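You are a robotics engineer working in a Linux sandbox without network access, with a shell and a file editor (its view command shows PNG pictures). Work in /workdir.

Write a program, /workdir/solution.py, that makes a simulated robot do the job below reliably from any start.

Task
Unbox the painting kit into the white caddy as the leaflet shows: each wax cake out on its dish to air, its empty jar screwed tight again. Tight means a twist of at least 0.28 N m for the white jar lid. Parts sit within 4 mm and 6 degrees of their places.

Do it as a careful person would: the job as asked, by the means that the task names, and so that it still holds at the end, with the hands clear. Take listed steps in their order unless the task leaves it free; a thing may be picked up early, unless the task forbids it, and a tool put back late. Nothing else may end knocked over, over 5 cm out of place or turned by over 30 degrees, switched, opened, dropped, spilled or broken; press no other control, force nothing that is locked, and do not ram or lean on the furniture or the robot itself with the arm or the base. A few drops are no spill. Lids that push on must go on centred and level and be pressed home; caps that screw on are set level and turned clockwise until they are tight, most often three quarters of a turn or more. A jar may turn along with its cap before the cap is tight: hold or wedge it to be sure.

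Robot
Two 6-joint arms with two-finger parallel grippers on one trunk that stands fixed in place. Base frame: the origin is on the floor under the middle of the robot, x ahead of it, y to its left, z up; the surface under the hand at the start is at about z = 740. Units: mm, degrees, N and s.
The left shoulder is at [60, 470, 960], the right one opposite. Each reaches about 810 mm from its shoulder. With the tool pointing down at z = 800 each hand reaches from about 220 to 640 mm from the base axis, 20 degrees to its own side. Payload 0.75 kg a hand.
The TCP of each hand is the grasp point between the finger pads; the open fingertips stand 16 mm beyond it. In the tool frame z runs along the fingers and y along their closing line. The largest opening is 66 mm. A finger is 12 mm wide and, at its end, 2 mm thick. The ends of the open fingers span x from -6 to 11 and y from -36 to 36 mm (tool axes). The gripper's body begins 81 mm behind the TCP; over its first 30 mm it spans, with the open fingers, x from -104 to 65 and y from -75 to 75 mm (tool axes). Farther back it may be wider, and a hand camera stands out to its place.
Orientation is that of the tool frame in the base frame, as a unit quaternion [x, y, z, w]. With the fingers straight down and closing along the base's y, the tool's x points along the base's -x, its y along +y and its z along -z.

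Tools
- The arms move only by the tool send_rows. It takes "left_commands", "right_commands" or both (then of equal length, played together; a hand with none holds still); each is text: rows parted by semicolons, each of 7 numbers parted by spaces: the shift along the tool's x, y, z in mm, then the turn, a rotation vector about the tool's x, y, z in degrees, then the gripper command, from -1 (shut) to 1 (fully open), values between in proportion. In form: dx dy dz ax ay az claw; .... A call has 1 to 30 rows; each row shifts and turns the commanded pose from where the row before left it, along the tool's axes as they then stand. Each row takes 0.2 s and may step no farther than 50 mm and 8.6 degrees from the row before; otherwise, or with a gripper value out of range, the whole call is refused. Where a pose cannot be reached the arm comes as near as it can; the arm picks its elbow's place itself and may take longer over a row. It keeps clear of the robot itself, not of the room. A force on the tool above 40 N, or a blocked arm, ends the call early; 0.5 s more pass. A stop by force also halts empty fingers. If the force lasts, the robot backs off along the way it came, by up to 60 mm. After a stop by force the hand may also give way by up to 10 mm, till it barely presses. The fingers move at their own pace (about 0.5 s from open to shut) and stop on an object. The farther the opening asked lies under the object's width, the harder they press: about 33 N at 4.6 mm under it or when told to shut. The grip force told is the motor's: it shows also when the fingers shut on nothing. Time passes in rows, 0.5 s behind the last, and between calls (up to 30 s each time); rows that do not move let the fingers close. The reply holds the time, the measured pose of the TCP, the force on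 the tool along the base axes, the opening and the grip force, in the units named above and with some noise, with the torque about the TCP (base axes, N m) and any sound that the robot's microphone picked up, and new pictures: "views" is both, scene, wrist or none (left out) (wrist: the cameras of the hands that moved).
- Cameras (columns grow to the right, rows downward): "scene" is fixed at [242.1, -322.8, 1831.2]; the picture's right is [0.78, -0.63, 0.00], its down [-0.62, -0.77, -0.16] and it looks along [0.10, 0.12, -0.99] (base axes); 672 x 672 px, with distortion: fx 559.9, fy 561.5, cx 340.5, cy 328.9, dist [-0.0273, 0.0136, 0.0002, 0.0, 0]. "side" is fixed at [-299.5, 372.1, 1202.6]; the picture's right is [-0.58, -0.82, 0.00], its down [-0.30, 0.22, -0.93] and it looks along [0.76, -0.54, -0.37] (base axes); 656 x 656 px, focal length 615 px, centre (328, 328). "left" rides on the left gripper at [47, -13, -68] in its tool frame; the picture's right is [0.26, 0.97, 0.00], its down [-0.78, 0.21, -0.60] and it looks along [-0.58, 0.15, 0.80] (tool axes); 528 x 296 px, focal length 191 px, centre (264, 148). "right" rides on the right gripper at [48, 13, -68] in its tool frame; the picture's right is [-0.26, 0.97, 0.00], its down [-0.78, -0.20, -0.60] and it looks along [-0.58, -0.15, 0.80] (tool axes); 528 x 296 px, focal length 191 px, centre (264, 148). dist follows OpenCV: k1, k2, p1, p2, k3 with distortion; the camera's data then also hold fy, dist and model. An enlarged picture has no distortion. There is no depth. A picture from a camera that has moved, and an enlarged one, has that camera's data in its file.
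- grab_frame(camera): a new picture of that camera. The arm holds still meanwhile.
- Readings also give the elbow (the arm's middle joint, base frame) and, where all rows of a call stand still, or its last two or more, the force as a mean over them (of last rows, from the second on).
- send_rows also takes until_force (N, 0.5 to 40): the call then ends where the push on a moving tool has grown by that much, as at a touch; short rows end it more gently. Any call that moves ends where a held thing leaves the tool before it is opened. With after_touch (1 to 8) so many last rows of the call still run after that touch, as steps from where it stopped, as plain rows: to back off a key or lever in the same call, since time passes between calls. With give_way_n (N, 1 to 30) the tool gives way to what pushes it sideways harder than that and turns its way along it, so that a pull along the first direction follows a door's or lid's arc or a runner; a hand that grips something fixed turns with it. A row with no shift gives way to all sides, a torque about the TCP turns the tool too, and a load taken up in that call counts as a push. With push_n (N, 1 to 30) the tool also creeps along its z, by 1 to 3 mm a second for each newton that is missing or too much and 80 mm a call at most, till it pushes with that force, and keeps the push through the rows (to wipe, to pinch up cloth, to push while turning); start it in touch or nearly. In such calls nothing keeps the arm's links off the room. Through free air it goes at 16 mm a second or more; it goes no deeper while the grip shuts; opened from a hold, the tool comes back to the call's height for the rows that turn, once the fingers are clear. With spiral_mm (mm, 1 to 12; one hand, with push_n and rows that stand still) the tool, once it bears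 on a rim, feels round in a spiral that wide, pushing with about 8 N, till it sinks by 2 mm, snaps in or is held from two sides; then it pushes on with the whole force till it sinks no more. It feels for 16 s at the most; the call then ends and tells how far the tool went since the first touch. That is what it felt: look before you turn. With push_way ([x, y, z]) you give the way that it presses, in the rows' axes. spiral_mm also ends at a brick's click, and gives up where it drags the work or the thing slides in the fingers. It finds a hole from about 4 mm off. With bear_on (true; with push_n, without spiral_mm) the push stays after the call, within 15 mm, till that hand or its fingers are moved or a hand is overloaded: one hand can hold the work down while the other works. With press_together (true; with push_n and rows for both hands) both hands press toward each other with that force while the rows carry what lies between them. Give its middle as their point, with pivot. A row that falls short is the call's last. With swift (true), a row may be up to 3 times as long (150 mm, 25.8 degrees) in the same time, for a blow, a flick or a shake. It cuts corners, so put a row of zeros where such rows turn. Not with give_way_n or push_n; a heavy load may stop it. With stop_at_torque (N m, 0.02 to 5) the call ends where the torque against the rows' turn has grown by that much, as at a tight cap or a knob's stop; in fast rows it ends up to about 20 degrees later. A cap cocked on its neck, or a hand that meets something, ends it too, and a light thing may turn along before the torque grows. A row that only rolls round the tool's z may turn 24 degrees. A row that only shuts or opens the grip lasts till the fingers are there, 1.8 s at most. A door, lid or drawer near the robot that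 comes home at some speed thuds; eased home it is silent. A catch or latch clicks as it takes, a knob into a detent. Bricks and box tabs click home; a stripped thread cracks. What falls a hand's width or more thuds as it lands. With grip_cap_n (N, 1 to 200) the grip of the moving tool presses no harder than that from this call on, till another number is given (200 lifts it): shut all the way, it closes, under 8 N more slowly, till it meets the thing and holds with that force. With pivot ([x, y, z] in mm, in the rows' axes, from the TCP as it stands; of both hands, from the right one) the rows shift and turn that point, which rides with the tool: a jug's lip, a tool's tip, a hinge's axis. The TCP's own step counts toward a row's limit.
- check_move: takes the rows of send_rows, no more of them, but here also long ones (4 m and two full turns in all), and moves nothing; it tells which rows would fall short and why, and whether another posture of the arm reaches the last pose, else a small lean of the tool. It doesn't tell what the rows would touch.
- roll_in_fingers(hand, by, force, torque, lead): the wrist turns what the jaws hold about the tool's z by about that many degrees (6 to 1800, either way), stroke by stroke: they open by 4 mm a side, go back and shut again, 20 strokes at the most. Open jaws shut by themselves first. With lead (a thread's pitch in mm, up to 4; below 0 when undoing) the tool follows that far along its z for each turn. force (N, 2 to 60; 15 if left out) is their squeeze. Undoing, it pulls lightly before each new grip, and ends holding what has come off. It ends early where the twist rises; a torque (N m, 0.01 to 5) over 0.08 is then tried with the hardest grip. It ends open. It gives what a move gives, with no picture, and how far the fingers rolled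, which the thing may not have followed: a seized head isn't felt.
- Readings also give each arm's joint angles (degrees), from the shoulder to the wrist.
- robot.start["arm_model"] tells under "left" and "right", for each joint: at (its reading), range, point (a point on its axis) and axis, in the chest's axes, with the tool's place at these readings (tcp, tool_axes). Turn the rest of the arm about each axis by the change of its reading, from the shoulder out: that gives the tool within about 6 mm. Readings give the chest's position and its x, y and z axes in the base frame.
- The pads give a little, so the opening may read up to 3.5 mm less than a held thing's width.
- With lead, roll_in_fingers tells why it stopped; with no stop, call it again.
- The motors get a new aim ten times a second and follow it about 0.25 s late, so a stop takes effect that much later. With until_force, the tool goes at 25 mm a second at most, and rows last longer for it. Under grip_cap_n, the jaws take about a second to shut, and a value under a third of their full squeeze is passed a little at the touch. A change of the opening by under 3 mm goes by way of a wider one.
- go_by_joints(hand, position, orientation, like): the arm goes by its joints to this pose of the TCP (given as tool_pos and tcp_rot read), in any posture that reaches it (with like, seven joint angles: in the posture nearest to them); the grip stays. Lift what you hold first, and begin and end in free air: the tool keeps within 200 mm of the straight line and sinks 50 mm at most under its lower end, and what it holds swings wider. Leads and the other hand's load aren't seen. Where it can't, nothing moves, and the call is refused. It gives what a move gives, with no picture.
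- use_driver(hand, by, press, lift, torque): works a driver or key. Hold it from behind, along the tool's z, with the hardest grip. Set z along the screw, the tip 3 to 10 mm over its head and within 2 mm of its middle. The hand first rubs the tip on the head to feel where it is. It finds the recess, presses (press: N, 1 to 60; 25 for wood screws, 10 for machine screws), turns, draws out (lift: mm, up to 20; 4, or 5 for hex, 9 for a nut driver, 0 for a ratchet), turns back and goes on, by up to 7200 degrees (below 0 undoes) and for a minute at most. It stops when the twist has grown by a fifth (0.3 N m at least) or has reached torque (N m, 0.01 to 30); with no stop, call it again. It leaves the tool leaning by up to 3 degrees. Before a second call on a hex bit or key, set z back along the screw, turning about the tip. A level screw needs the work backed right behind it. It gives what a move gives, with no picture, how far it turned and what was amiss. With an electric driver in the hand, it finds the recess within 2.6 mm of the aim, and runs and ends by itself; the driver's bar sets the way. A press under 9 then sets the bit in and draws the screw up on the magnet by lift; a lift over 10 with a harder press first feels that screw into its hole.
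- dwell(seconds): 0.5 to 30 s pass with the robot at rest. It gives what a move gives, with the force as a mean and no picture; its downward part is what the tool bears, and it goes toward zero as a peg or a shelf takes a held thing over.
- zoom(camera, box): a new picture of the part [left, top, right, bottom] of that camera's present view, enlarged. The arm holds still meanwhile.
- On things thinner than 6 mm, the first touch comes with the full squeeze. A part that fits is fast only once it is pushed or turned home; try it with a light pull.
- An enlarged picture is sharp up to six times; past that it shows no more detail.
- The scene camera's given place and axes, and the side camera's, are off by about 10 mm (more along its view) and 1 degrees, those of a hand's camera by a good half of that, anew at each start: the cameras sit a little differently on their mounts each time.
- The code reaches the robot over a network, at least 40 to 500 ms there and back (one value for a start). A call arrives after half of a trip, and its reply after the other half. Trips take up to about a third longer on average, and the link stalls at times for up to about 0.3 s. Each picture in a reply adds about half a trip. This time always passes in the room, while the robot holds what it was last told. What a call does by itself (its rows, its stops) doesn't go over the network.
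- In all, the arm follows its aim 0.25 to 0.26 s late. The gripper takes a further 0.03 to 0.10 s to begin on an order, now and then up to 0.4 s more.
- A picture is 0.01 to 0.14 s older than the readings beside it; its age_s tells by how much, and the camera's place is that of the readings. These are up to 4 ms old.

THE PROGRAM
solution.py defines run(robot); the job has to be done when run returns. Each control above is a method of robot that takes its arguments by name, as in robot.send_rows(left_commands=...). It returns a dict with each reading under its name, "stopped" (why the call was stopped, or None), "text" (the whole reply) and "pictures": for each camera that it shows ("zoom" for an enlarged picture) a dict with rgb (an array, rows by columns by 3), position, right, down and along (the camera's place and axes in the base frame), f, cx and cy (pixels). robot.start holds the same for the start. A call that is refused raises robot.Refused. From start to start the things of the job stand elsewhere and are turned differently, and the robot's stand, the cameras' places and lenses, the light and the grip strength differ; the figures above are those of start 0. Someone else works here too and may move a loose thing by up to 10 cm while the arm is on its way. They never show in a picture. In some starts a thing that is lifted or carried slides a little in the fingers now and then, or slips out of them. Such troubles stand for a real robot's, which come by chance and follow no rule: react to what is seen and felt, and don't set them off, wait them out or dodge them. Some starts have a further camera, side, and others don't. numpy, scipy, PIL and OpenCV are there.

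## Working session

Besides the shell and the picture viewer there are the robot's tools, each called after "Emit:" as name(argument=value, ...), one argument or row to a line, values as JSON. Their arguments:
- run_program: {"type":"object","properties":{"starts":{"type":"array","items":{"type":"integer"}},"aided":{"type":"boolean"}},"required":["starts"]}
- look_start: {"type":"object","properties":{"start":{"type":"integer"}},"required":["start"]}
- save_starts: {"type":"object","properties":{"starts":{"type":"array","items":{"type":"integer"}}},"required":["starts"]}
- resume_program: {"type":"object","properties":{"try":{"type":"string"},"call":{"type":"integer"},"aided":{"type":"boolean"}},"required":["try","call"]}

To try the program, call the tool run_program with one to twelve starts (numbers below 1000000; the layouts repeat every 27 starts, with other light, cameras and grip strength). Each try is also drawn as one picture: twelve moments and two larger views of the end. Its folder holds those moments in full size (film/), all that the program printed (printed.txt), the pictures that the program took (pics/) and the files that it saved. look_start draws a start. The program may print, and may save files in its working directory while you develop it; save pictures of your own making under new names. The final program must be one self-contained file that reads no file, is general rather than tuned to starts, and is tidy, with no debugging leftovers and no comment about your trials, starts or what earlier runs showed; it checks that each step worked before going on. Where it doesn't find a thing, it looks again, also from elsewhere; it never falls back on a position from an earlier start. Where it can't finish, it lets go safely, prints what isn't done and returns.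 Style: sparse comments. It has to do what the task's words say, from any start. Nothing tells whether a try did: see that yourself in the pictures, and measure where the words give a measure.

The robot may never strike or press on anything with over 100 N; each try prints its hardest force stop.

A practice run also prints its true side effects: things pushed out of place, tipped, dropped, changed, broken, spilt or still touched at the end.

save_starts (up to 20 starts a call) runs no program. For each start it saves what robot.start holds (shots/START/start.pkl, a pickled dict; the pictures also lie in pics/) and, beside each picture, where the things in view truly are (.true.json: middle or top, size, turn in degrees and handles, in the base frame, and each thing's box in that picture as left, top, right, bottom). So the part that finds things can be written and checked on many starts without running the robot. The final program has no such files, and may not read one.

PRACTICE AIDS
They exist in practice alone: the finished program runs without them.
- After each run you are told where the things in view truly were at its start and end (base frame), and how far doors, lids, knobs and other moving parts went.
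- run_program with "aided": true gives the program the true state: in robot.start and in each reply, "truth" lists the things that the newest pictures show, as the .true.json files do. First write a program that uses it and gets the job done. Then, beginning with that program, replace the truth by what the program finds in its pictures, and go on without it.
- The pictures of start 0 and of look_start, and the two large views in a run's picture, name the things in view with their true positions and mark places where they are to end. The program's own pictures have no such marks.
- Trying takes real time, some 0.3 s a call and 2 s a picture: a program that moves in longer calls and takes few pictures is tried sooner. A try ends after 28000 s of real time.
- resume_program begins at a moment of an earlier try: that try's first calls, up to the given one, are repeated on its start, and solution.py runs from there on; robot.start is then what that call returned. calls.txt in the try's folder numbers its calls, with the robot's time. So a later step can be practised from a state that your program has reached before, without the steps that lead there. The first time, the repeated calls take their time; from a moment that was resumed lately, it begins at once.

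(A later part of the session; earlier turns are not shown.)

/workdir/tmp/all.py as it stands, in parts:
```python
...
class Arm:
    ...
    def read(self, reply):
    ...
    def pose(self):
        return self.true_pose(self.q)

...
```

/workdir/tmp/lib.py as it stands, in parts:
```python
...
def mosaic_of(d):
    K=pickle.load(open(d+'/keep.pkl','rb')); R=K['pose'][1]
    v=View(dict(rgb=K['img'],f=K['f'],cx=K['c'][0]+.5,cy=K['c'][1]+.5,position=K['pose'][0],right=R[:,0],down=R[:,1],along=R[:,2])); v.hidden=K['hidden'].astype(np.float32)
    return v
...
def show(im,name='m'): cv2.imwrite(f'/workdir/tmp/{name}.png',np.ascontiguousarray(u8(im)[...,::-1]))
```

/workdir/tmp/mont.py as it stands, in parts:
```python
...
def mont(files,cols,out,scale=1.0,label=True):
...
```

```bash
cd /workdir && cat src/d_kin.py src/e_arm.py src/f_overhead.py
```

```text
# ---------------------------------------------------------------- kinematics and the hand's shape

UPPER, ELBOW_BEND, FORE, HAND = 305.94, 11.25, 300.0, 200.0
Q_LOW, Q_HIGH = vec(-175, -104, 2, -175, -105, -175), vec(175, 70, 178, 175, 126, 175)
TIP, PAD_X = 16.0, 3.3
MASSES = (0.8, 0.7, 0.7)


def about_y(deg):
    c, s = np.cos(np.radians(deg)), np.sin(np.radians(deg))
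    return np.array([[c, 0, s], [0, 1, 0], [-s, 0, c]])


def about_z(deg):
    c, s = np.cos(np.radians(deg)), np.sin(np.radians(deg))
    return np.array([[c, -s, 0], [s, c, 0], [0, 0, 1]])


def shoulder(side):
    return vec(60, 470 * side, 960)


def chain(side, q, stretch=(0.0, 0.0)):
    """Tool pose, elbow, wrist and the joints' axes at the six joint angles q."""
    waist = about_z(-side * q[0])
    elbow = shoulder(side) + waist @ about_y(q[1] + ELBOW_BEND)[:, 2] * (UPPER + stretch[0])
    fore = waist @ about_y(q[1] + q[2])
    wrist = elbow + fore[:, 2] * (FORE + stretch[1])
    rolled = fore @ about_z(-side * q[3])
    R = rolled @ about_y(q[4]) @ about_z(-side * q[5])
    axes = np.array([-side * Z, waist[:, 1], waist[:, 1], -side * fore[:, 2], rolled[:, 1], -side * R[:, 2]])
    return Pose(wrist + R[:, 2] * HAND, R), elbow, wrist, axes


def jacobian(side, q):
    """Tool shift (mm) and turn (degrees) for each degree of each joint."""
    tool, elbow, wrist, axes = chain(side, q)
    levers = tool.p - np.array([shoulder(side)] * 2 + [elbow] + [wrist] * 3)
    return np.vstack([np.radians(np.cross(axes, levers)).T, axes.T])


def gravity_torques(side, q):
    tool, elbow, wrist, axes = chain(side, q)
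    base = shoulder(side)
    weights = [(1, base + 0.7 * (elbow - base)), (2, elbow + 0.6 * (wrist - elbow)), (5, tool((-8, 0, -110)))]
    pivots = [base, base, elbow, wrist, wrist, wrist]
    return vec(*[sum(axes[j] @ np.cross(at - pivots[j], -Z) * m * 0.0098 for m, (last, at) in zip(MASSES, weights) if last >= j)
                 for j in range(6)])


def inverse(side, pose, near=None):
    """Joint angles for a tool pose, elbow up, or None; near picks the wrist's branch."""
    d = pose.p - pose.R[:, 2] * HAND - shoulder(side)
    length = norm(d)
    if not 130 < length < UPPER + FORE - 0.3:
        return None
    q0 = -side * heading(d)
    lift = np.degrees(np.arccos((UPPER ** 2 + length ** 2 - FORE ** 2) / (2 * UPPER * length)))
    bend = np.degrees(np.arccos((length ** 2 - UPPER ** 2 - FORE ** 2) / (2 * UPPER * FORE)))
    q1, q2 = np.degrees(np.arccos(d[2] / length)) - lift - ELBOW_BEND, bend + ELBOW_BEND
    W = (about_z(-side * q0) @ about_y(q1 + q2)).T @ pose.R
    q4 = np.degrees(np.arccos(np.clip(W[2, 2], -1, 1)))
    q3, q5 = -side * np.degrees(np.arctan2(W[1, 2], W[0, 2])), -side * np.degrees(np.arctan2(W[2, 1], -W[2, 0]))
    q = vec(q0, q1, q2, q3, q4, q5)
    flipped = vec(q0, q1, q2, wrap(q3 + 180), -q4, wrap(q5 + 180))
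    if near is not None and abs(wrap(flipped[3] - near[3])) + abs(q4 + near[4]) < abs(wrap(q3 - near[3])) + abs(q4 - near[4]):
        q = flipped
    if near is not None:
        q[[3, 5]] = near[[3, 5]] + wrap(q[[3, 5]] - near[[3, 5]])
    return q


def finger_point(s, width, x, y, back):
    """A point of finger s, y out from its inner face and back from its tip, in the tool frame."""
    return vec(x, s * (width / 2 + y + 0.097 * back), TIP - back)


def finger_edges(width, eye, length=26.0):
    parts = []
    for s in (1, -1):
        near, far, outer = (finger_point(s, width, x, y, 0) for x, y in ((8.3, 0), (-1.65, 0), (8.3, 1.55)))
        parts += [segment(outer, finger_point(s, width, 8.3 + 0.195 * length, 1.55 + 0.354 * length, length),
                          X + s * Y, BLACK, WHITE, 24), segment(near, outer, X + Z, BLACK, WHITE, 2)]
        if s * eye[1] < width / 2 - 3:
            parts += [segment(near, far, -s * Y, BLACK, WHITE, 8),
                      segment(far, finger_point(s, width, -1.65 - 0.355 * length, 0, length), -s * Y, BLACK, WHITE, 24)]
    return join(parts)


def finger_section(s, width, back):
    thick = np.interp(back, (0, 38, 55, 75), (1.6, 15.5, 30, 34))
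    near, far = 8.3 + 0.2 * back + np.interp(back, (38, 55), (0, 3)), -1.7 - 0.355 * min(back, 50)
    inner = -0.097 * back * (back > 45)
    return np.array([finger_point(s, width, x, y, back) for x in (near, far) for y in (inner, thick)])


def finger_mask(view, tool, width, grow=3):
    mask = np.zeros(view.img.shape[:2], np.uint8)
    for s in (1, -1):
        for a, b in ((0, 38), (38, 55), (55, 68)):
            uv = view.project(tool(np.vstack([finger_section(s, width, a), finger_section(s, width, b)])))
            cv2.fillConvexPoly(mask, cv2.convexHull(np.clip(uv, -3000, 3000).round().astype(np.int32)), 1)
    return cv2.dilate(mask, np.ones((2 * grow + 1,) * 2, np.uint8)).astype(np.float32)


# ---------------------------------------------------------------- one arm: where it truly is, and how to move it

BASE, OFFSET, GIVE, STRETCH, PAD, MOUNT, LOCAL = (slice(a, b) for a, b in zip((0, 6, 12, 18, 20, 23, 29), (6, 12, 18, 20, 23, 29, 35)))
LOCAL_SPREAD = vec(0.7, 0.7, 0.7, 0.2, 0.2, 0.3)
MODEL_SPREAD = np.r_[14, 14, 3, 0.3, 0.3, 1.2, 1, 1, 1, 3, 2, 2, 0.01, 0.15, 0.3, 0.6, 0.8, 0.01, 0.7, 0.7, 0.6, 0.6, 0.6,
                     7, 7, 7, 0.6, 0.6, 0.6, LOCAL_SPREAD]
OPEN = 66.0
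LEARNING = vec(0.5, 0.5, 0.3, 0.4, 0.3, 0.4)
LEAST_MOVE = vec(0.03, 0.12, 0.1, 0.08, 0.06, 0.15)


class Arm:
    """The readings come from the motors; a Kalman filter fed by the hand's camera turns them into true poses."""

    def __init__(self, rig, name):
        self.rig, self.name, self.side = rig, name, SIDE[name]
        self.x, self.P = np.zeros(len(MODEL_SPREAD)), np.diag(MODEL_SPREAD ** 2)
        self.q, self.opening, self.cap = None, OPEN, None
        self.read(rig.robot.start)
        self.aim = self.q.copy()
        self.lead = np.array([[-0.17, -1.8, -0.5, -0.15, -0.3, -0.15], [0.17, -0.4, -0.1, 0.15, 0.0, 0.15]])
        self.mount = self.told.inv() * View(rig.robot.start["pictures"][name]).told
        self.known, self.gain, self.load = False, 1.0, None

    def read(self, reply):
        key = self.name + "_"
        if key + "tool_pos" not in reply:
            return
        self.told = Pose(reply[key + "tool_pos"], Rotation.from_quat(reply[key + "tcp_rot"]).as_matrix())
        self.width, self.force = reply[key + "gripper_width"], np.array(reply[key + "ft_force"])
        self.torque = np.array(reply[key + "ft_torque"])
        q = np.delete(np.array(reply[key + "joint angles"], float), 2)
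        J = jacobian(self.side, q)
        q = q + np.linalg.solve(J.T @ J + 0.5 * np.eye(6), J.T @ self.told.minus(chain(self.side, q)[0]))
        if self.q is not None:
            keep = np.exp(-norm(J @ (q - self.q) * vec(1, 1, 1, 3, 3, 3)) / 150 - 0.002)
            self.x[LOCAL] *= keep
            self.P[LOCAL] *= keep
            self.P[:, LOCAL] *= keep
            self.P[LOCAL, LOCAL] += np.diag(LOCAL_SPREAD ** 2) * (1 - keep ** 2)
        self.q = q

    def true_pose(self, q, x=None):
        x = self.x if x is None else x
        tool = chain(self.side, q + x[OFFSET] + x[GIVE] * gravity_torques(self.side, q), x[STRETCH])[0] * Pose(x[PAD])
        pivot = Pose(shoulder(self.side))
        return (self.rig.from_base * pivot.nudged(x[BASE]) * pivot.inv() * tool).nudged(x[LOCAL])

    def camera_pose(self, x=None):
        x = self.x if x is None else x
        return self.true_pose(self.q, x) * self.mount.nudged(x[MOUNT])

    @property
    def pose(self):
        return self.true_pose(self.q)

    def joints_for(self, pose, near=None, exact=True):
        """Joint readings at which the tool truly has this pose, or None."""
        pivot = Pose(shoulder(self.side))
        to_arm = (self.rig.from_base * pivot.nudged(self.x[BASE]) * pivot.inv()).inv()
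        q = inverse(self.side, to_arm * pose * Pose(-self.x[PAD]), None if near is None else near + self.x[OFFSET])
        if q is None:
            return None
        q = q - self.x[OFFSET]
        for _ in range(2 * exact):
            J = jacobian(self.side, q + self.x[OFFSET])
            miss = pose.minus(self.true_pose(q))
            q = q + np.linalg.solve(J.T @ J + 0.002 * np.eye(6), J.T @ np.r_[to_arm.R @ miss[:3], to_arm.R @ miss[3:]])
        return q

    # -- seeing

    def picture(self, box=None):
        if box is None:
            pic = self.rig.call("grab_frame", camera=self.name)["pictures"][self.name]
        else:
            pic = self.rig.call("zoom", camera=self.name, box=[int(round(b)) for b in box])["pictures"]["zoom"]
        return self.place_view(View(pic, self.gain))

    def place_view(self, view):
        view.pose, view.tool = self.camera_pose(), self.pose
        view.hidden = finger_mask(view, view.tool, self.width)
        return view

    def camera_slopes(self):
        now = self.camera_pose()
        return np.stack([self.camera_pose(self.x + 0.01 * d).minus(now) / 0.01 for d in np.eye(len(self.x))], 1)

    def absorb(self, H, change, cov):
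        """Updates the filter, given the change and the remaining covariance of the quantity H x."""
        before = H @ self.P @ H.T
        gain = self.P @ H.T @ np.linalg.inv(before)
        self.x = self.x + gain @ change
        self.P = self.P - gain @ (before - cov) @ gain.T
        return gain

    def fix(self, view):
        """Corrects the hand's pose by the fixed things in a fresh view; tells whether that worked."""
        H = self.camera_slopes()
        spread = H @ self.P @ H.T
        site, fit = self.rig.site, None
        if self.known:
            doubt = np.sqrt(np.trace(spread[3:, 3:])) / 57 + np.sqrt(np.trace(spread[:3, :3])) / 120
            first = float(np.clip(1.5 * doubt * view.f, 3, 12))
            fit = site.fit_camera(view, spread, (first, 0.6 * first + 0.8, 2.5, 2))
        if fit is None or fit.share < 0.55:
            wide = site.search_camera(view, spread + np.diag(vec(3, 3, 3, 1, 1, 1) ** 2), 3.0 if self.known else 10.0)
            if wide and wide.share > 0.6 and wide.count > 150:
                fit = site.fit_camera(view, spread, (2.5, 2), wide.x)
        good = fit is not None and fit.share >= 0.55 and fit.count >= (25 if self.known else 150)
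        if good:
            seen = view.pose.nudged(fit.x)
            gain = self.absorb(H, fit.x, fit.cov)
            self.x = self.x + gain @ seen.minus(self.camera_pose())
            self.known = True
        self.place_view(view)
        return good

    def look(self, box=None):
        view = self.picture(box)
        view.fixed = self.fix(view)
        return view

    def learn_mount(self, views):
        """Finds the camera's place on the hand from the fingertips; views are (view, opening)."""
        mount = self.mount
        grid = np.arange(-19.5, 19.6, 1.5)
        shifts = np.stack(np.meshgrid(grid, grid, grid), -1).reshape(-1, 3)
        score = np.zeros(len(shifts))
        for view, width in views:
            view.hidden[:] = 0
            e = finger_edges(width, np.zeros(3), 12)[::3]
            light = cv2.GaussianBlur(np.clip(view.img.mean(2), 45, 110), (0, 0), 2)
            n, uv = image_normals(view, e, mount)[2], view.project(e.p[None] - shifts[:, None], mount)
            score += (view.sample(uv + 5 * n, light) - view.sample(uv - 5 * n, light)).sum(1)
        x = np.r_[shifts[score.argmax()], 0, 0, 0]
        spread = self.P[MOUNT, MOUNT]
        for length, reaches in ((12, (12, 8, 6, 4)), (26, (6, 4, 3, 2, 2))):
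            edges = [finger_edges(width, mount.p + x[:3], length) for _, width in views]
            fit = fit_edges(lambda x: [(v, e, mount.nudged(x), True) for (v, _), e in zip(views, edges)], x, spread, reaches,
                            self.x[MOUNT], noise=2.0)
            x = fit.x
        if fit.share > 0.55:
            self.absorb(np.eye(len(self.x))[MOUNT], x - self.x[MOUNT], fit.cov)
        return fit.share > 0.55

    # -- moving

    def rows(self, aims):
        """Rows that take the commanded pose through these joint angles."""
        rows, before = [], chain(self.side, self.aim)[0]
        for aim in aims:
            after = chain(self.side, aim)[0]
            step = before.inv() * after
            rows.append(" ".join("%.4f" % v for v in (*step.p, *rotvec(step.R), self.opening / 33 - 1)))
            before, self.aim = after, aim
        return {self.name + "_commands": ";".join(rows)}

    def leads(self, q):
        """How far a command must run ahead of each joint to turn it backward or forward."""
        return self.lead * vec(1, max(gravity_torques(self.side, q)[1], 2.0) / 7.5, 1, 1, 1, 1)

    def aims_along(self, path):
        """Commands for a path of joint angles, and the way that each joint turns last."""
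        aims, before, lead, way = [], self.q, self.aim - self.q, np.zeros(6)
        for q in path:
            moves = np.abs(q - before) > 0.9 * LEAST_MOVE
            way = np.where(moves, np.sign(q - before), way)
            low, high = self.leads(q)
            lead = np.where(way > 0, high, np.where(way < 0, low, np.clip(lead, 0.8 * low + 0.2 * high, 0.2 * low + 0.8 * high)))
            aim, last = np.clip(q + lead, Q_LOW + 0.5, Q_HIGH - 0.5), aims[-1] if aims else self.aim
            step = chain(self.side, aim)[0].minus(chain(self.side, last)[0])
            count = int(max(norm(step[:3]) / 46, norm(step[3:]) / 8.0)) + 1
            aims += [last + (aim - last) * (k + 1) / count for k in range(count)]
            before = np.where(moves, q, before)
        return aims, way

    def learn_leads(self, goal, way):
        for j in np.flatnonzero(way):
            self.lead[int(way[j] > 0), j] += LEARNING[j] * np.clip(goal[j] - self.q[j], -0.8, 0.8)
        self.lead = np.clip(self.lead, -3.5, 1.5)
        middle = self.lead.mean(0)
        self.lead = np.array([np.minimum(self.lead[0], middle), np.maximum(self.lead[1], middle)])

    def anchor(self):
        """Sets the commanded pose to where the arm stands, after the robot has changed it by itself."""
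        self.aim = np.clip(self.q + self.leads(self.q).mean(0), Q_LOW + 0.5, Q_HIGH - 0.5)
        pose = chain(self.side, self.aim)[0]
        self.rig.call("go_by_joints", hand=self.name, position=pose.p.tolist(), like=np.insert(self.aim, 2, 0).tolist(),
                      orientation=Rotation.from_matrix(pose.R).as_quat().tolist())

    def follow(self, path, free=True, **options):
        return self.rig.follow({self: path}, free, **options)

    def line(self, target, step=12.0, turn=4.0, start=None):
        """Joint angles along a straight line to a true pose."""
        q = self.q if start is None else start
        start = self.true_pose(q)
        gap = target.minus(start)
        path = []
        for share in eased(max(norm(gap[:3]) / step, norm(gap[3:]) / turn)):
            q = self.joints_for(start.toward(target, share), q)
            if q is None or (q < Q_LOW).any() or (q > Q_HIGH).any():
                raise Trouble("the %s arm cannot reach that far" % self.name)
            path.append(q)
        return path

    def move(self, target, step=12.0, **options):
        return self.follow(self.line(target, step), **options)

    def settle(self, target, within=(0.6, 2.5, 1.0), point=(0, 0, 0), tries=6):
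        """Trims the pose till a point of the tool is within tolerances sideways, in height and in angle."""
        weights = 1 / np.repeat(within, (2, 1, 3))
        for attempt in range(tries + 1):
            miss = (target * Pose(point)).minus(self.pose * Pose(point)) * weights
            error = max(norm(miss[:2]), abs(miss[2]), norm(miss[3:]))
            if error < 1 or attempt == tries:
                return error
            now = self.pose * Pose(point)
            J = np.stack([(self.true_pose(self.q + 0.01 * d) * Pose(point)).minus(now) / 0.01 for d in np.eye(6)], 1) * weights[:, None]
            stiff = vec(1, 2, 1, 0.6, 0.6, 0.3) / max(error, 1)
            for _ in range(3):
                dq = np.linalg.solve(J.T @ J + np.diag(stiff ** 2), J.T @ miss)
                stiff = np.where(np.abs(dq) < LEAST_MOVE, 1e3, stiff)
            self.follow([self.q + dq * share for share in eased(np.abs(dq).max() / 1.5)])

    def grip(self, opening, force=None):
        options = {} if force in (None, self.cap) else {"grip_cap_n": force}
        self.opening, self.cap = float(np.clip(opening, 0, OPEN)), force or self.cap
        return self.rig.call("send_rows", **self.rows([self.aim]), **options)


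def eased(steps):
    """Shares of a way of so many steps that starts and ends gently."""
    count = int(np.ceil(steps))
    if count < 2:
        return [1.0]
    t = (np.arange(count + 2) + 1.0) / (count + 2)
    return 0.35 * t + 0.65 * (3 - 2 * t) * t * t


class Rig:
    """The robot, its two arms, and the way from the base frame to the work frame."""

    def __init__(self, robot):
        self.robot, self.from_base, self.site, self.arms = robot, Pose(), Site(), {}
        self.arms = {name: Arm(self, name) for name in SIDE}

    def call(self, control, **arguments):
        reply = getattr(self.robot, control)(**arguments)
        for arm in self.arms.values():
            arm.read(reply)
        return reply

    def follow(self, paths, free=True, **options):
        """Moves arms through their paths of joint angles; tells whether they went all the way."""
        plans = {arm: arm.aims_along(path) for arm, path in paths.items()}
        count = max(len(aims) for aims, _ in plans.values())
        count += count > 6 and free
        for k in range(0, count, 30):
            rows = {}
            for arm, (aims, _) in plans.items():
                rows.update(arm.rows((aims + aims[-1:] * count)[k:min(k + 30, count)]))
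            reply = self.call("send_rows", **rows, **options)
            if reply["stopped"] or "out of reach" in reply["text"]:
                for arm in paths:
                    arm.anchor()
                return False
        for arm, (_, way) in plans.items():
            if free:
                arm.learn_leads(paths[arm][-1], way)
        return True


# ---------------------------------------------------------------- the camera over the table

FIELD = vec(330, 580)


class Overhead:
    def __init__(self, rig):
        self.rig, self.gain = rig, 1.0
        self.to_work = Pose()

    def picture(self, box=None):
        if box is None:
            view = View(self.rig.call("grab_frame", camera="scene")["pictures"]["scene"], self.gain)
        else:
            view = View(self.rig.call("zoom", camera="scene", box=[int(b) for b in box])["pictures"]["zoom"], self.gain)
        view.pose = self.to_work * view.told
        return view

    def locate(self):
        """Finds the work frame; tells whether that worked."""
        view = self.picture()
        view.pose = find_layout(view)[0].inv() * view.told
        fit = self.rig.site.fit_camera(view, vec(25, 25, 25, 1.5, 1.5, 1.5), (6, 5, 4, 3, 2, 2))
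        if fit is None or fit.share < 0.5:
            return False
        view.pose = view.pose.nudged(fit.x)
        self.to_work = view.pose * view.told.inv()
        self.gain = self.rig.site.colour_gain([view])
        return True

    def base_frame(self):
        """The base frame's pose in the work frame, as far as this camera's data tell it."""
        told = View(self.rig.robot.start["pictures"]["scene"]).told.p
        turn = about_z(heading(self.to_work.R[:, 0]))
        return Pose((self.to_work(told) - turn @ told) * (1, 1, 0), turn)

    def mosaic(self, low=(-215, -470), high=(215, 470), tile=400.0, density=1.8):
        """One view straight down from the camera's place, sharp between the corners low and high."""
        whole = self.picture()
        grid = np.mgrid[low[0]:high[0]:20j, low[1]:high[1]:40j, DECK:DECK + 1].reshape(3, -1).T
        uv = whole.project(grid)
        uv = uv[whole.inside(uv)]
        first, span = uv.min(0) - 4, np.ptp(uv, axis=0) + 8
        counts = np.ceil(span / (tile * whole.scale(grid.mean(0))))
        size = (span / counts).max() + 8
        tiles = []
        for cell in np.unique((uv - first) // (span / counts), axis=0):
            corner = np.clip(first + (cell + 0.5) * span / counts - size / 2, 0, whole.size - size)
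            tiles.append(self.picture(np.r_[corner, corner + size]))
        eye = whole.pose.p
        shape = (2 * FIELD * density).astype(int)
        view = View({"rgb": np.zeros((*shape, 3), np.uint8), "position": eye, "right": -Y, "down": -X, "along": -Z,
                     "f": (eye[2] - DECK) * density, "cx": (FIELD[1] - eye[1]) * density, "cy": (FIELD[0] - eye[0]) * density})
        view.hidden[:] = 1
        for part in [whole] + tiles:
            H = intrinsics(part) @ part.pose.R.T @ view.pose.R @ np.linalg.inv(intrinsics(view))
            flags, frame = cv2.WARP_INVERSE_MAP, (int(shape[1]), int(shape[0]))
            covered = cv2.warpPerspective(np.pad(np.ones(part.size[::-1].astype(int) - 6, np.uint8), 3), H, frame, flags=flags) > 0
            view.img[covered] = cv2.warpPerspective(part.img, H, frame, flags=flags | cv2.INTER_CUBIC)[covered].clip(0)
            view.hidden[covered] = 0
        return view

    def refine(self, view):
        """Trims the camera's pose by the caddy and the board."""
        site, base = self.rig.site, view.pose
        e = site.edges(view)
        fit = fit_edges(lambda x: [(view, e, base.nudged(x), True)], np.zeros(6), vec(15, 15, 15, 1, 1, 1), (5, 3, 2, 2))
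        view.pose = base.nudged(fit.x)
        self.to_work = view.pose * base.inv() * self.to_work
        return fit


def intrinsics(view):
    return np.array([[view.f, 0, view.c[0]], [0, view.f, view.c[1]], [0, 0, 1]])
```

```bash
cd /workdir && cat exp/dbg.py exp/e6.py exp/e7.py tmp/lib.py tmp/truth.py tmp/mont.py tmp/plot.py; ls runs | tail -30; ls shots | head -40; df -h /workdir
```

```text
import pickle, time
np.set_printoptions(suppress=True,linewidth=200,precision=2)
LOG=[]; KEEP={}; OUT=open('out.txt','w'); T0=time.time()
def say(*a): print(*a,file=OUT,flush=True)
_call=Rig.call
def call(self,control,**k):
    r=_call(self,control,**k)
    LOG.append(dict(c=control,k=k,r=dict(r),aim={n:a.aim.copy() for n,a in self.arms.items()},q={n:a.q.copy() for n,a in self.arms.items()}))
    if 'time' in r: self.time=r['time']
    if r.get('truth'): self.truth=r['truth']
    if control in ('send_rows','go_by_joints','roll_in_fingers') and extra(r): say('   !',len(LOG),control,extra(r))
    return r
Rig.call=call; Rig.time=0
_look=Arm.look
def look(self,*a,**k):
    b=self.pose; v=_look(self,*a,**k); LOG[-1]['cam']=(v.pose.p,v.pose.R); LOG[-1]['tool']=(v.tool.p,v.tool.R); LOG[-1]['width']=self.width; LOG[-1]['fixed']=v.fixed
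    say('  look',len(LOG),self.name,v.fixed,self.pose.minus(b)); return v
Arm.look=look
KNOWN=('time','left_','right_','chest','left joints','right joints','taken')
def extra(r): return [t for t in r['text'].split('\n') if t.strip() and not t.startswith(KNOWN)]
def st(a,tag):
    say(tag,'t',a.rig.time,'p',a.pose.p,'lead',a.aim-a.q,'F',a.force,a.torque,'w',a.width)
def save(): pickle.dump(LOG,open('log.pkl','wb')); pickle.dump(KEEP,open('keep.pkl','wb')); say('real',time.time()-T0)
def jpath(a,q): return [a.q+(q-a.q)*s for s in eased(np.abs(q-a.q).max()/5)]
def joint_move(a,q,**k): return a.follow(jpath(a,q),**k)
def parkq(a): return inverse(a.side,Pose([50,a.side*200,980],about_z(-a.side*90)@DOWN))
def tool(p,yaw,tilt=0): return Pose(p,about_z(yaw)@about_y(-tilt)@DOWN)
def reachable(a,T):
    while True:
        q=a.joints_for(T)
        if q is not None and q[2]>45: return q
        T=T.shifted(unit((a.rig.from_base(shoulder(a.side))-T.p)*[1,1,0])*15)
def run(robot):
  try:
    rig=Rig(robot); L,R=rig.arms['left'],rig.arms['right']
    for a in (L,R): a.anchor()
    say(rig.follow({a:jpath(a,parkq(a)) for a in (L,R)}))
    o=Overhead(rig); say('locate',o.locate(),o.gain); v=o.mosaic(); f=o.refine(v); say(f.x,f.count,f.share)
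    rig.from_base=o.base_frame(); say('base',rig.from_base.inv().p,heading(rig.from_base.R[:,0]))
    KEEP.update(img=np.clip(v.img,0,255).astype(np.uint8),hidden=v.hidden>0,f=v.f,c=v.c,pose=(v.pose.p,v.pose.R),to_work=(o.to_work.p,o.to_work.R),gain=o.gain)
    say('real',time.time()-T0,rig.time)
    for a in (L,R):
        s=a.side
        joint_move(a,reachable(a,tool([-70,s*60,960],-s*30,0)))
        vs=[]
        for w in (66,40):
            a.grip(w); vs.append((a.picture((144,70,384,204)),a.width))
        say('mount',a.learn_mount(vs),a.x[MOUNT]); a.grip(66)
        v=a.look(); a.gain=rig.site.colour_gain([v]); say('gain',a.gain)
        for T in [tool([-110,s*120,880],-s*80,10),tool([-90,s*300,870],-s*5,10),tool([10,s*300,880],s*140,-25)]:
            q=reachable(a,T); T=a.true_pose(q); joint_move(a,q); a.look()
            t=rig.time; m=T.minus(a.pose); e=a.settle(T); say('settle',m,'->',round(e,1),T.minus(a.pose),'dt',round(rig.time-t,1))
        say(a.x); say(a.lead)
        joint_move(a,parkq(a))
  finally: save()
def jpath(a,q): return [a.q+(q-a.q)*s for s in eased(np.abs(q-a.q).max()/5)]
def joint_move(a,q,**k): return a.follow(jpath(a,q),**k)
def parkq(a): return inverse(a.side,Pose([50,a.side*200,980],about_z(-a.side*90)@DOWN))
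def tool(p,yaw,tilt=0): return Pose(p,about_z(yaw)@about_y(-tilt)@DOWN)
def reachable(a,T):
    while True:
        q=a.joints_for(T)
        if q is not None and q[2]>45: return q
        T=T.shifted(unit((a.rig.from_base(shoulder(a.side))-T.p)*[1,1,0])*15)
def run(robot):
  try:
    rig=Rig(robot); L,R=rig.arms['left'],rig.arms['right']
    for a in (L,R): a.anchor()
    say(rig.follow({a:jpath(a,parkq(a)) for a in (L,R)}))
    o=Overhead(rig); say('locate',o.locate(),o.gain); v=o.mosaic(); f=o.refine(v); say(f.x,f.count,f.share)
    rig.from_base=o.base_frame(); say('base',rig.from_base.inv().p,heading(rig.from_base.R[:,0]))
    KEEP.update(img=np.clip(v.img,0,255).astype(np.uint8),hidden=v.hidden>0,f=v.f,c=v.c,pose=(v.pose.p,v.pose.R),to_work=(o.to_work.p,o.to_work.R),gain=o.gain)
    say('real',time.time()-T0,rig.time)
    C=rig.from_base
    whole=o.picture(); KEEP['truth']=[robot.start['truth'],rig.truth]
    for t in rig.truth:
        if t.get('tilt',0)>3 and any(k in t['name'] for k in ('wax jar','tube','cake','tray')):
            u=whole.project(C(t['centre'])); o.picture(np.r_[np.clip(u-50,0,570),np.clip(u-50,0,570)+100]); LOG[-1]['thing']=t
  finally: save()
import glob,pickle
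src=''.join(open(f).read() for f in sorted(glob.glob('/workdir/src/[a-y]_*.py')))
exec(compile(src,'/workdir/tmp/all.py','exec'),globals())
open('/workdir/tmp/all.py','w').write(src)
import sys; sys.path.insert(0,'/workdir/tmp')
from mont import mont
np.set_printoptions(suppress=True,linewidth=200,precision=2)
def draw(v,e,pose=None,ok=None,k=1,im=None):
    if im is None:
        im=np.clip(v.img,0,255).astype(np.uint8); im=cv2.resize(im,None,fx=k,fy=k,interpolation=cv2.INTER_CUBIC)
    uv=(v.project(e.p if hasattr(e,'p') else e,pose)+0.5)*k-0.5
    for i,u in enumerate(uv):
        if np.abs(u).max()<5000: cv2.circle(im,tuple(int(round(a*16)) for a in u),14,(0,255,0) if ok is None or ok[i] else (255,0,0),-1,cv2.LINE_AA,4)
    return im
def caddy_of(s):
    from truth import truth
    C=np.array([t for t in truth(s%27) if 'tweez' in t['name']][0]['centre'])+[43,282,0]; C=np.round((C-[20,-5,0])/50)*50+[20,-5,0]; C[2]=0
    return C
def mosaic_of(d):
    K=pickle.load(open(d+'/keep.pkl','rb')); R=K['pose'][1]
    v=View(dict(rgb=K['img'],f=K['f'],cx=K['c'][0]+.5,cy=K['c'][1]+.5,position=K['pose'][0],right=R[:,0],down=R[:,1],along=R[:,2])); v.hidden=K['hidden'].astype(np.float32)
    return v
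def u8(img): return np.clip(img,0,255).astype(np.uint8)
def show(im,name='m'): cv2.imwrite(f'/workdir/tmp/{name}.png',np.ascontiguousarray(u8(im)[...,::-1]))
import json,glob
def truth(s):
    out=[]
    for c in ['scene','side','left','right']:
        try: t=json.load(open(f'/workdir/shots/{s}/pics/000_{c}.true.json'))['things']
        except FileNotFoundError: continue
        for x in t:
            if not any(o['name']==x['name'] and o['centre']==x['centre'] for o in out): out.append(x)
    return out
if __name__=='__main__':
  import collections
  d=collections.defaultdict(list)
  for s in range(27):
    for x in truth(s): d[x['name']].append((s,[int(v) for v in x['centre']],int(x['yaw']),x['tilt']))
  for k,v in d.items():
    print(k)
    print('  '+'; '.join(f"{s}:{c[0]},{c[1]},{c[2]} y{y}"+(f' T{t}' if t else '') for s,c,y,t in v))
import sys,numpy as np,cv2
def mont(files,cols,out,scale=1.0,label=True):
    ims=[cv2.imread(f) if isinstance(f,str) else f[...,::-1].copy() for f in files]
    H=max(i.shape[0] for i in ims); W=max(i.shape[1] for i in ims)
    rows=(len(ims)+cols-1)//cols
    M=np.zeros((rows*H,cols*W,3),np.uint8)
    for k,i in enumerate(ims):
        if label: cv2.putText(i,files[k].split('/')[-1][:-4] if isinstance(files[k],str) else str(k),(4,16),0,0.5,(0,255,255),1)
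        M[k//cols*H:k//cols*H+i.shape[0],k%cols*W:k%cols*W+i.shape[1]]=i
    if scale!=1: M=cv2.resize(M,None,fx=scale,fy=scale,interpolation=cv2.INTER_AREA if scale<1 else cv2.INTER_CUBIC)
    cv2.imwrite(out,M)
if __name__=='__main__':
    mont(sys.argv[3:],int(sys.argv[1]),'/workdir/tmp/m.png',float(sys.argv[2]))
import cv2,numpy as np
COL=[(200,60,0),(0,120,255),(0,160,0),(160,0,160),(0,0,0),(0,0,200)]
def plot(series,w=1000,h=170,title='',line=True):
    im=np.full((h,w,3),255,np.uint8)
    S=[(np.arange(len(s)),np.asarray(s)) if not isinstance(s,tuple) else s for s in series]
    xs=np.concatenate([s[0] for s in S]); ys=np.concatenate([s[1] for s in S])
    x0,x1,y0,y1=xs.min(),xs.max(),ys.min(),ys.max()
    f=lambda x,y:(int(8+(x-x0)/(x1-x0+1e-9)*(w-16)),int(h-8-(y-y0)/(y1-y0+1e-9)*(h-16)))
    cv2.line(im,f(x0,0),f(x1,0),(200,200,200))
    for (x,y),c in zip(S,COL):
        P=[f(a,b) for a,b in zip(x,y)]
        for p in P: cv2.circle(im,p,2,c,-1)
        if line: cv2.polylines(im,[np.array(P)],False,c,1,cv2.LINE_AA)
    cv2.putText(im,f'{title} x {x0:.2f}..{x1:.2f} y {y0:.2f}..{y1:.2f}',(4,12),0,0.42,(0,0,0),1,cv2.LINE_AA); cv2.rectangle(im,(0,0),(w-1,h-1),(0,0,0))
    return im
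003_start1
004_start4
005_start2
005_start6
006_start2
006_start6
007_start0
007_start1
007_start3
008_start0
009_start0
010_start0
011_start27
011_start28
012_start29
012_start30
012_start31
012_start32
012_start34
012_start35
012_start36
012_start37
012_start39
012_start42
012_start43
012_start45
0
1
10
11
12
13
14
15
16
17
18
19
2
20
21
22
23
24
25
26
3
4
5
6
7
8
9
Filesystem      Size  Used Avail Use% Mounted on
/dev/vda        252G  2.4G   79G   3% /
```

View /workdir/start0/pics/000_scene.png

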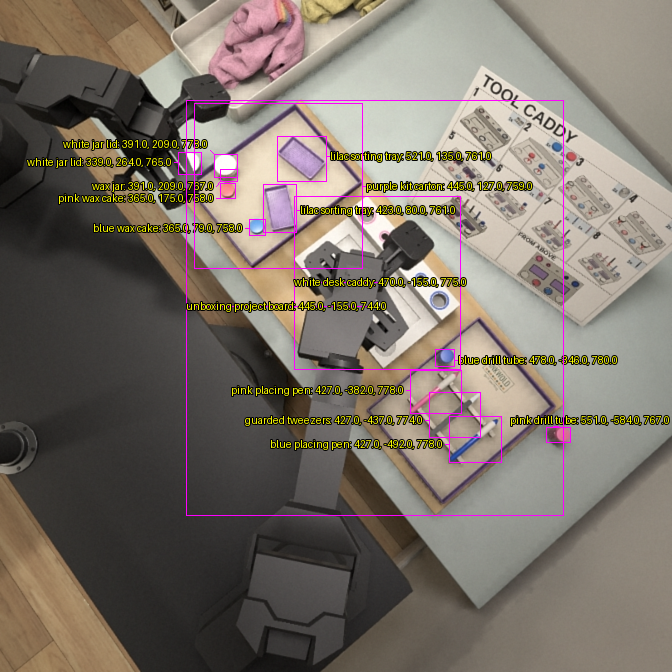

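```bash
cd /workdir && cat > tmp/t1.py <<'E'
exec(open('/workdir/tmp/lib.py').read())
v=mosaic_of('runs/012_start30'); print(v.img.shape,v.f,v.pose.p)
show(v.img[200:1000,180:1900])
K=pickle.load(open('runs/012_start30/keep.pkl','rb'))
for t in K['truth'][1]: print({k:t[k] for k in t if k!='box'})
E
python3 tmp/t1.py
```

```text
(1188, 2088, 3) 1794.2404527381211 [-231.25 -343.86 1760.47]
{'name': 'wax jar', 'centre': [290.0, 34.0, 763.0], 'size': [38.0, 38.0, 28.0], 'yaw': 143.0, 'tilt': 0, 'foot_top_z': [749.0, 777.0]}
{'name': 'pink wax cake', 'centre': [316.0, 276.0, 758.0], 'size': [29.0, 29.0, 10.0], 'yaw': -95.0, 'tilt': 0, 'foot_top_z': [753.0, 763.0]}
{'name': 'lilac sorting tray', 'centre': [401.0, 227.0, 761.0], 'size': [88.0, 48.0, 16.0], 'yaw': -90.0, 'tilt': 0, 'foot_top_z': [753.0, 769.0]}
{'name': 'pink placing pen', 'centre': [377.0, -283.0, 778.0], 'size': [13.0, 13.0, 120.0], 'yaw': 90.0, 'tilt': 90, 'foot_top_z': [771.0, 785.0]}
{'name': 'pink drill tube', 'centre': [553.0, -431.0, 776.0], 'size': [25.0, 25.0, 54.0], 'yaw': 84.0, 'tilt': 0, 'foot_top_z': [749.0, 803.0]}
{'name': 'wax jar', 'centre': [340.0, 254.0, 773.0], 'size': [38.0, 38.0, 28.0], 'yaw': -126.0, 'tilt': 82, 'foot_top_z': [748.0, 798.0]}
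{'name': 'blue wax cake', 'centre': [315.0, 179.0, 758.0], 'size': [29.0, 29.0, 10.0], 'yaw': -90.0, 'tilt': 0, 'foot_top_z': [753.0, 763.0]}
{'name': 'lilac sorting tray', 'centre': [480.0, 227.0, 761.0], 'size': [88.0, 48.0, 16.0], 'yaw': -90.0, 'tilt': 0, 'foot_top_z': [753.0, 769.0]}
{'name': 'blue placing pen', 'centre': [377.0, -393.0, 778.0], 'size': [13.0, 13.0, 120.0], 'yaw': 90.0, 'tilt': 90, 'foot_top_z': [771.0, 785.0]}
{'name': 'blue drill tube', 'centre': [383.0, -429.0, 780.0], 'size': [25.0, 25.0, 54.0], 'yaw': -61.0, 'tilt': 0, 'foot_top_z': [753.0, 807.0]}
{'name': 'guarded tweezers', 'centre': [377.0, -337.0, 774.0], 'size': [10.0, 5.0, 120.0], 'yaw': 90.0, 'tilt': 90, 'foot_top_z': [771.0, 777.0]}
{'name': 'white jar lid', 'centre': [290.0, 34.0, 774.0], 'size': [43.0, 43.0, 12.0], 'yaw': 143.0, 'tilt': 0, 'foot_top_z': [768.0, 780.0]}
{'name': 'white jar lid', 'centre': [345.0, 244.0, 775.0], 'size': [43.0, 43.0, 12.0], 'yaw': -126.0, 'tilt': 82, 'foot_top_z': [748.0, 801.0]}
{'name': 'purple kit carton', 'centre': [395.0, 227.0, 759.0], 'size': [216.0, 276.0, 20.0], 'yaw': -90.0, 'tilt': 0, 'foot_top_z': [749.0, 769.0]}
{'name': 'upturned carton top', 'centre': [395.0, -337.0, 763.0], 'size': [216.0, 276.0, 29.0], 'yaw': -90.0, 'tilt': 0, 'foot_top_z': [749.0, 778.0]}
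{'name': 'unboxing project board', 'centre': [395.0, -55.0, 744.0], 'size': [800.0, 320.0, 9.0], 'yaw': -90.0, 'tilt': 0, 'foot_top_z': [740.0, 749.0]}
```

View /workdir/tmp/m.png

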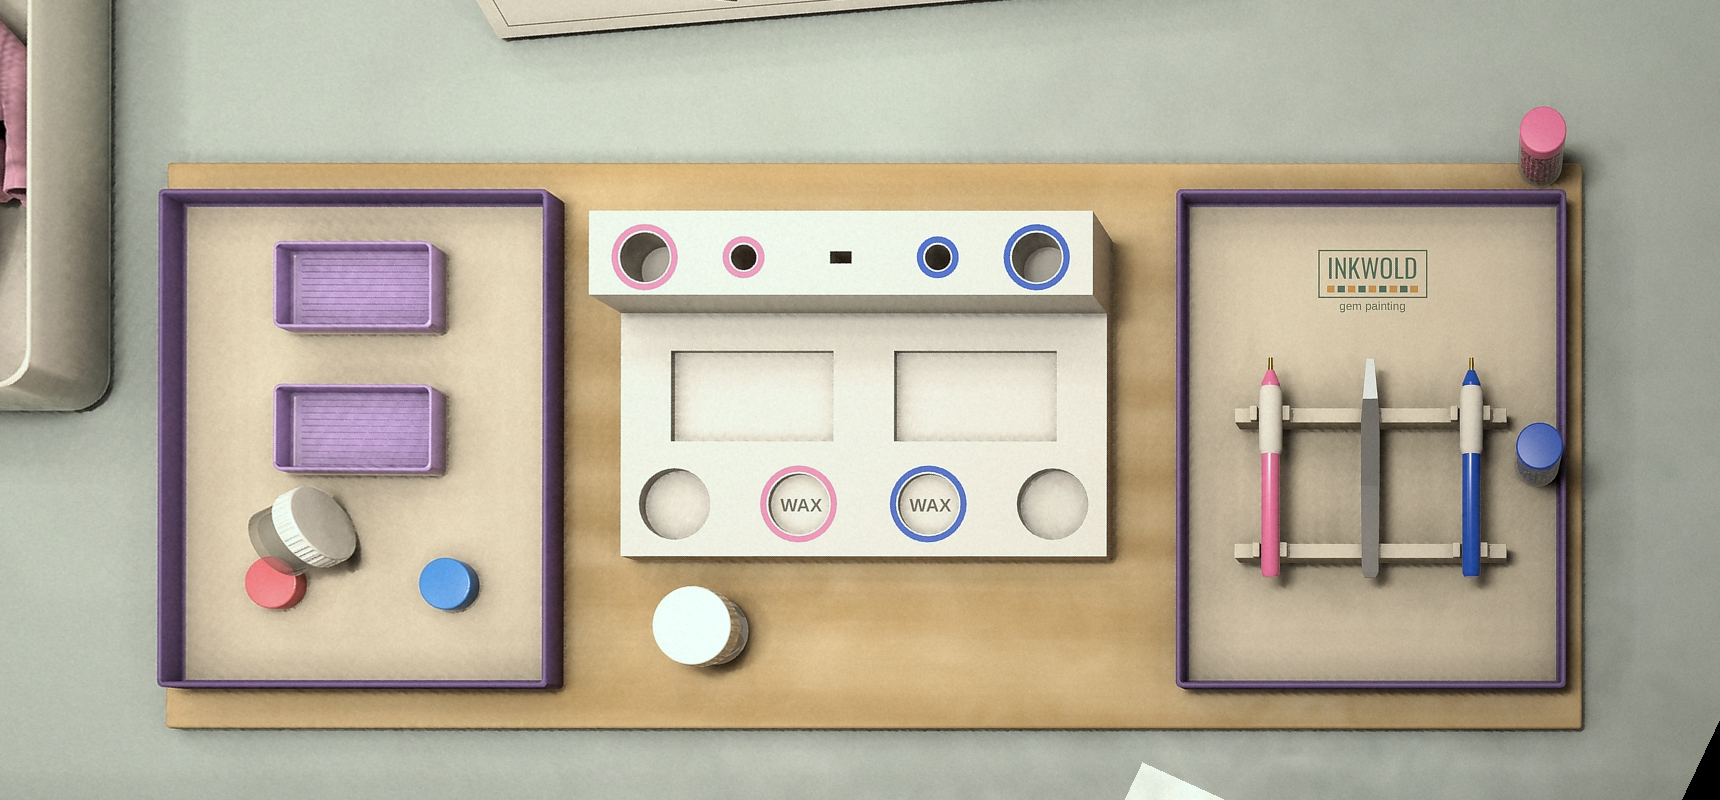

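```bash
cd /workdir && cat > tmp/t1.py <<'E'
exec(open('/workdir/tmp/lib.py').read())
ims=[]
for d in sorted(glob.glob('runs/012*')):
    for l in pickle.load(open(d+'/log.pkl','rb')):
        if 'thing' in l:
            im=l['r']['pictures']['zoom']['rgb']; h=im.shape[0]; ims.append(im[h//5:-h//5,h//5:-h//5]); print(len(ims)-1,d,l['thing']['name'],l['thing']['centre'],l['thing']['tilt'],im.shape)
mont(ims,5,'tmp/m.png',0.9)
E
python3 tmp/t1.py
```

```text
0 runs/012_start30 wax jar [340.0, 254.0, 773.0] 82 (672, 672, 3)
1 runs/012_start31 wax jar [385.0, 310.0, 759.0] 18 (672, 672, 3)
2 runs/012_start31 lilac sorting tray [395.0, 215.0, 768.0] 17 (672, 672, 3)
3 runs/012_start32 blue drill tube [640.0, -363.0, 752.0] 90 (672, 672, 3)
4 runs/012_start34 blue drill tube [405.0, -496.0, 752.0] 90 (672, 672, 3)
5 runs/012_start35 wax jar [351.0, 364.0, 758.0] 16 (672, 672, 3)
6 runs/012_start36 wax jar [335.0, 183.0, 773.0] 82 (672, 672, 3)
7 runs/012_start36 wax jar [575.0, 247.0, 758.0] 15 (672, 672, 3)
8 runs/012_start37 wax jar [357.0, 358.0, 759.0] 20 (672, 672, 3)
9 runs/012_start37 lilac sorting tray [574.0, 231.0, 754.0] 10 (672, 672, 3)
10 runs/012_start39 wax jar [667.0, 142.0, 760.0] 21 (672, 672, 3)
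11 runs/012_start39 wax jar [419.0, 189.0, 773.0] 83 (672, 672, 3)
12 runs/012_start42 wax jar [565.0, 1.0, 760.0] 23 (672, 672, 3)
13 runs/012_start42 blue drill tube [592.0, -248.0, 752.0] 90 (672, 672, 3)
14 runs/012_start43 lilac sorting tray [570.0, 251.0, 754.0] 11 (672, 672, 3)
15 runs/012_start43 blue drill tube [580.0, -288.0, 760.0] 72 (672, 672, 3)
```

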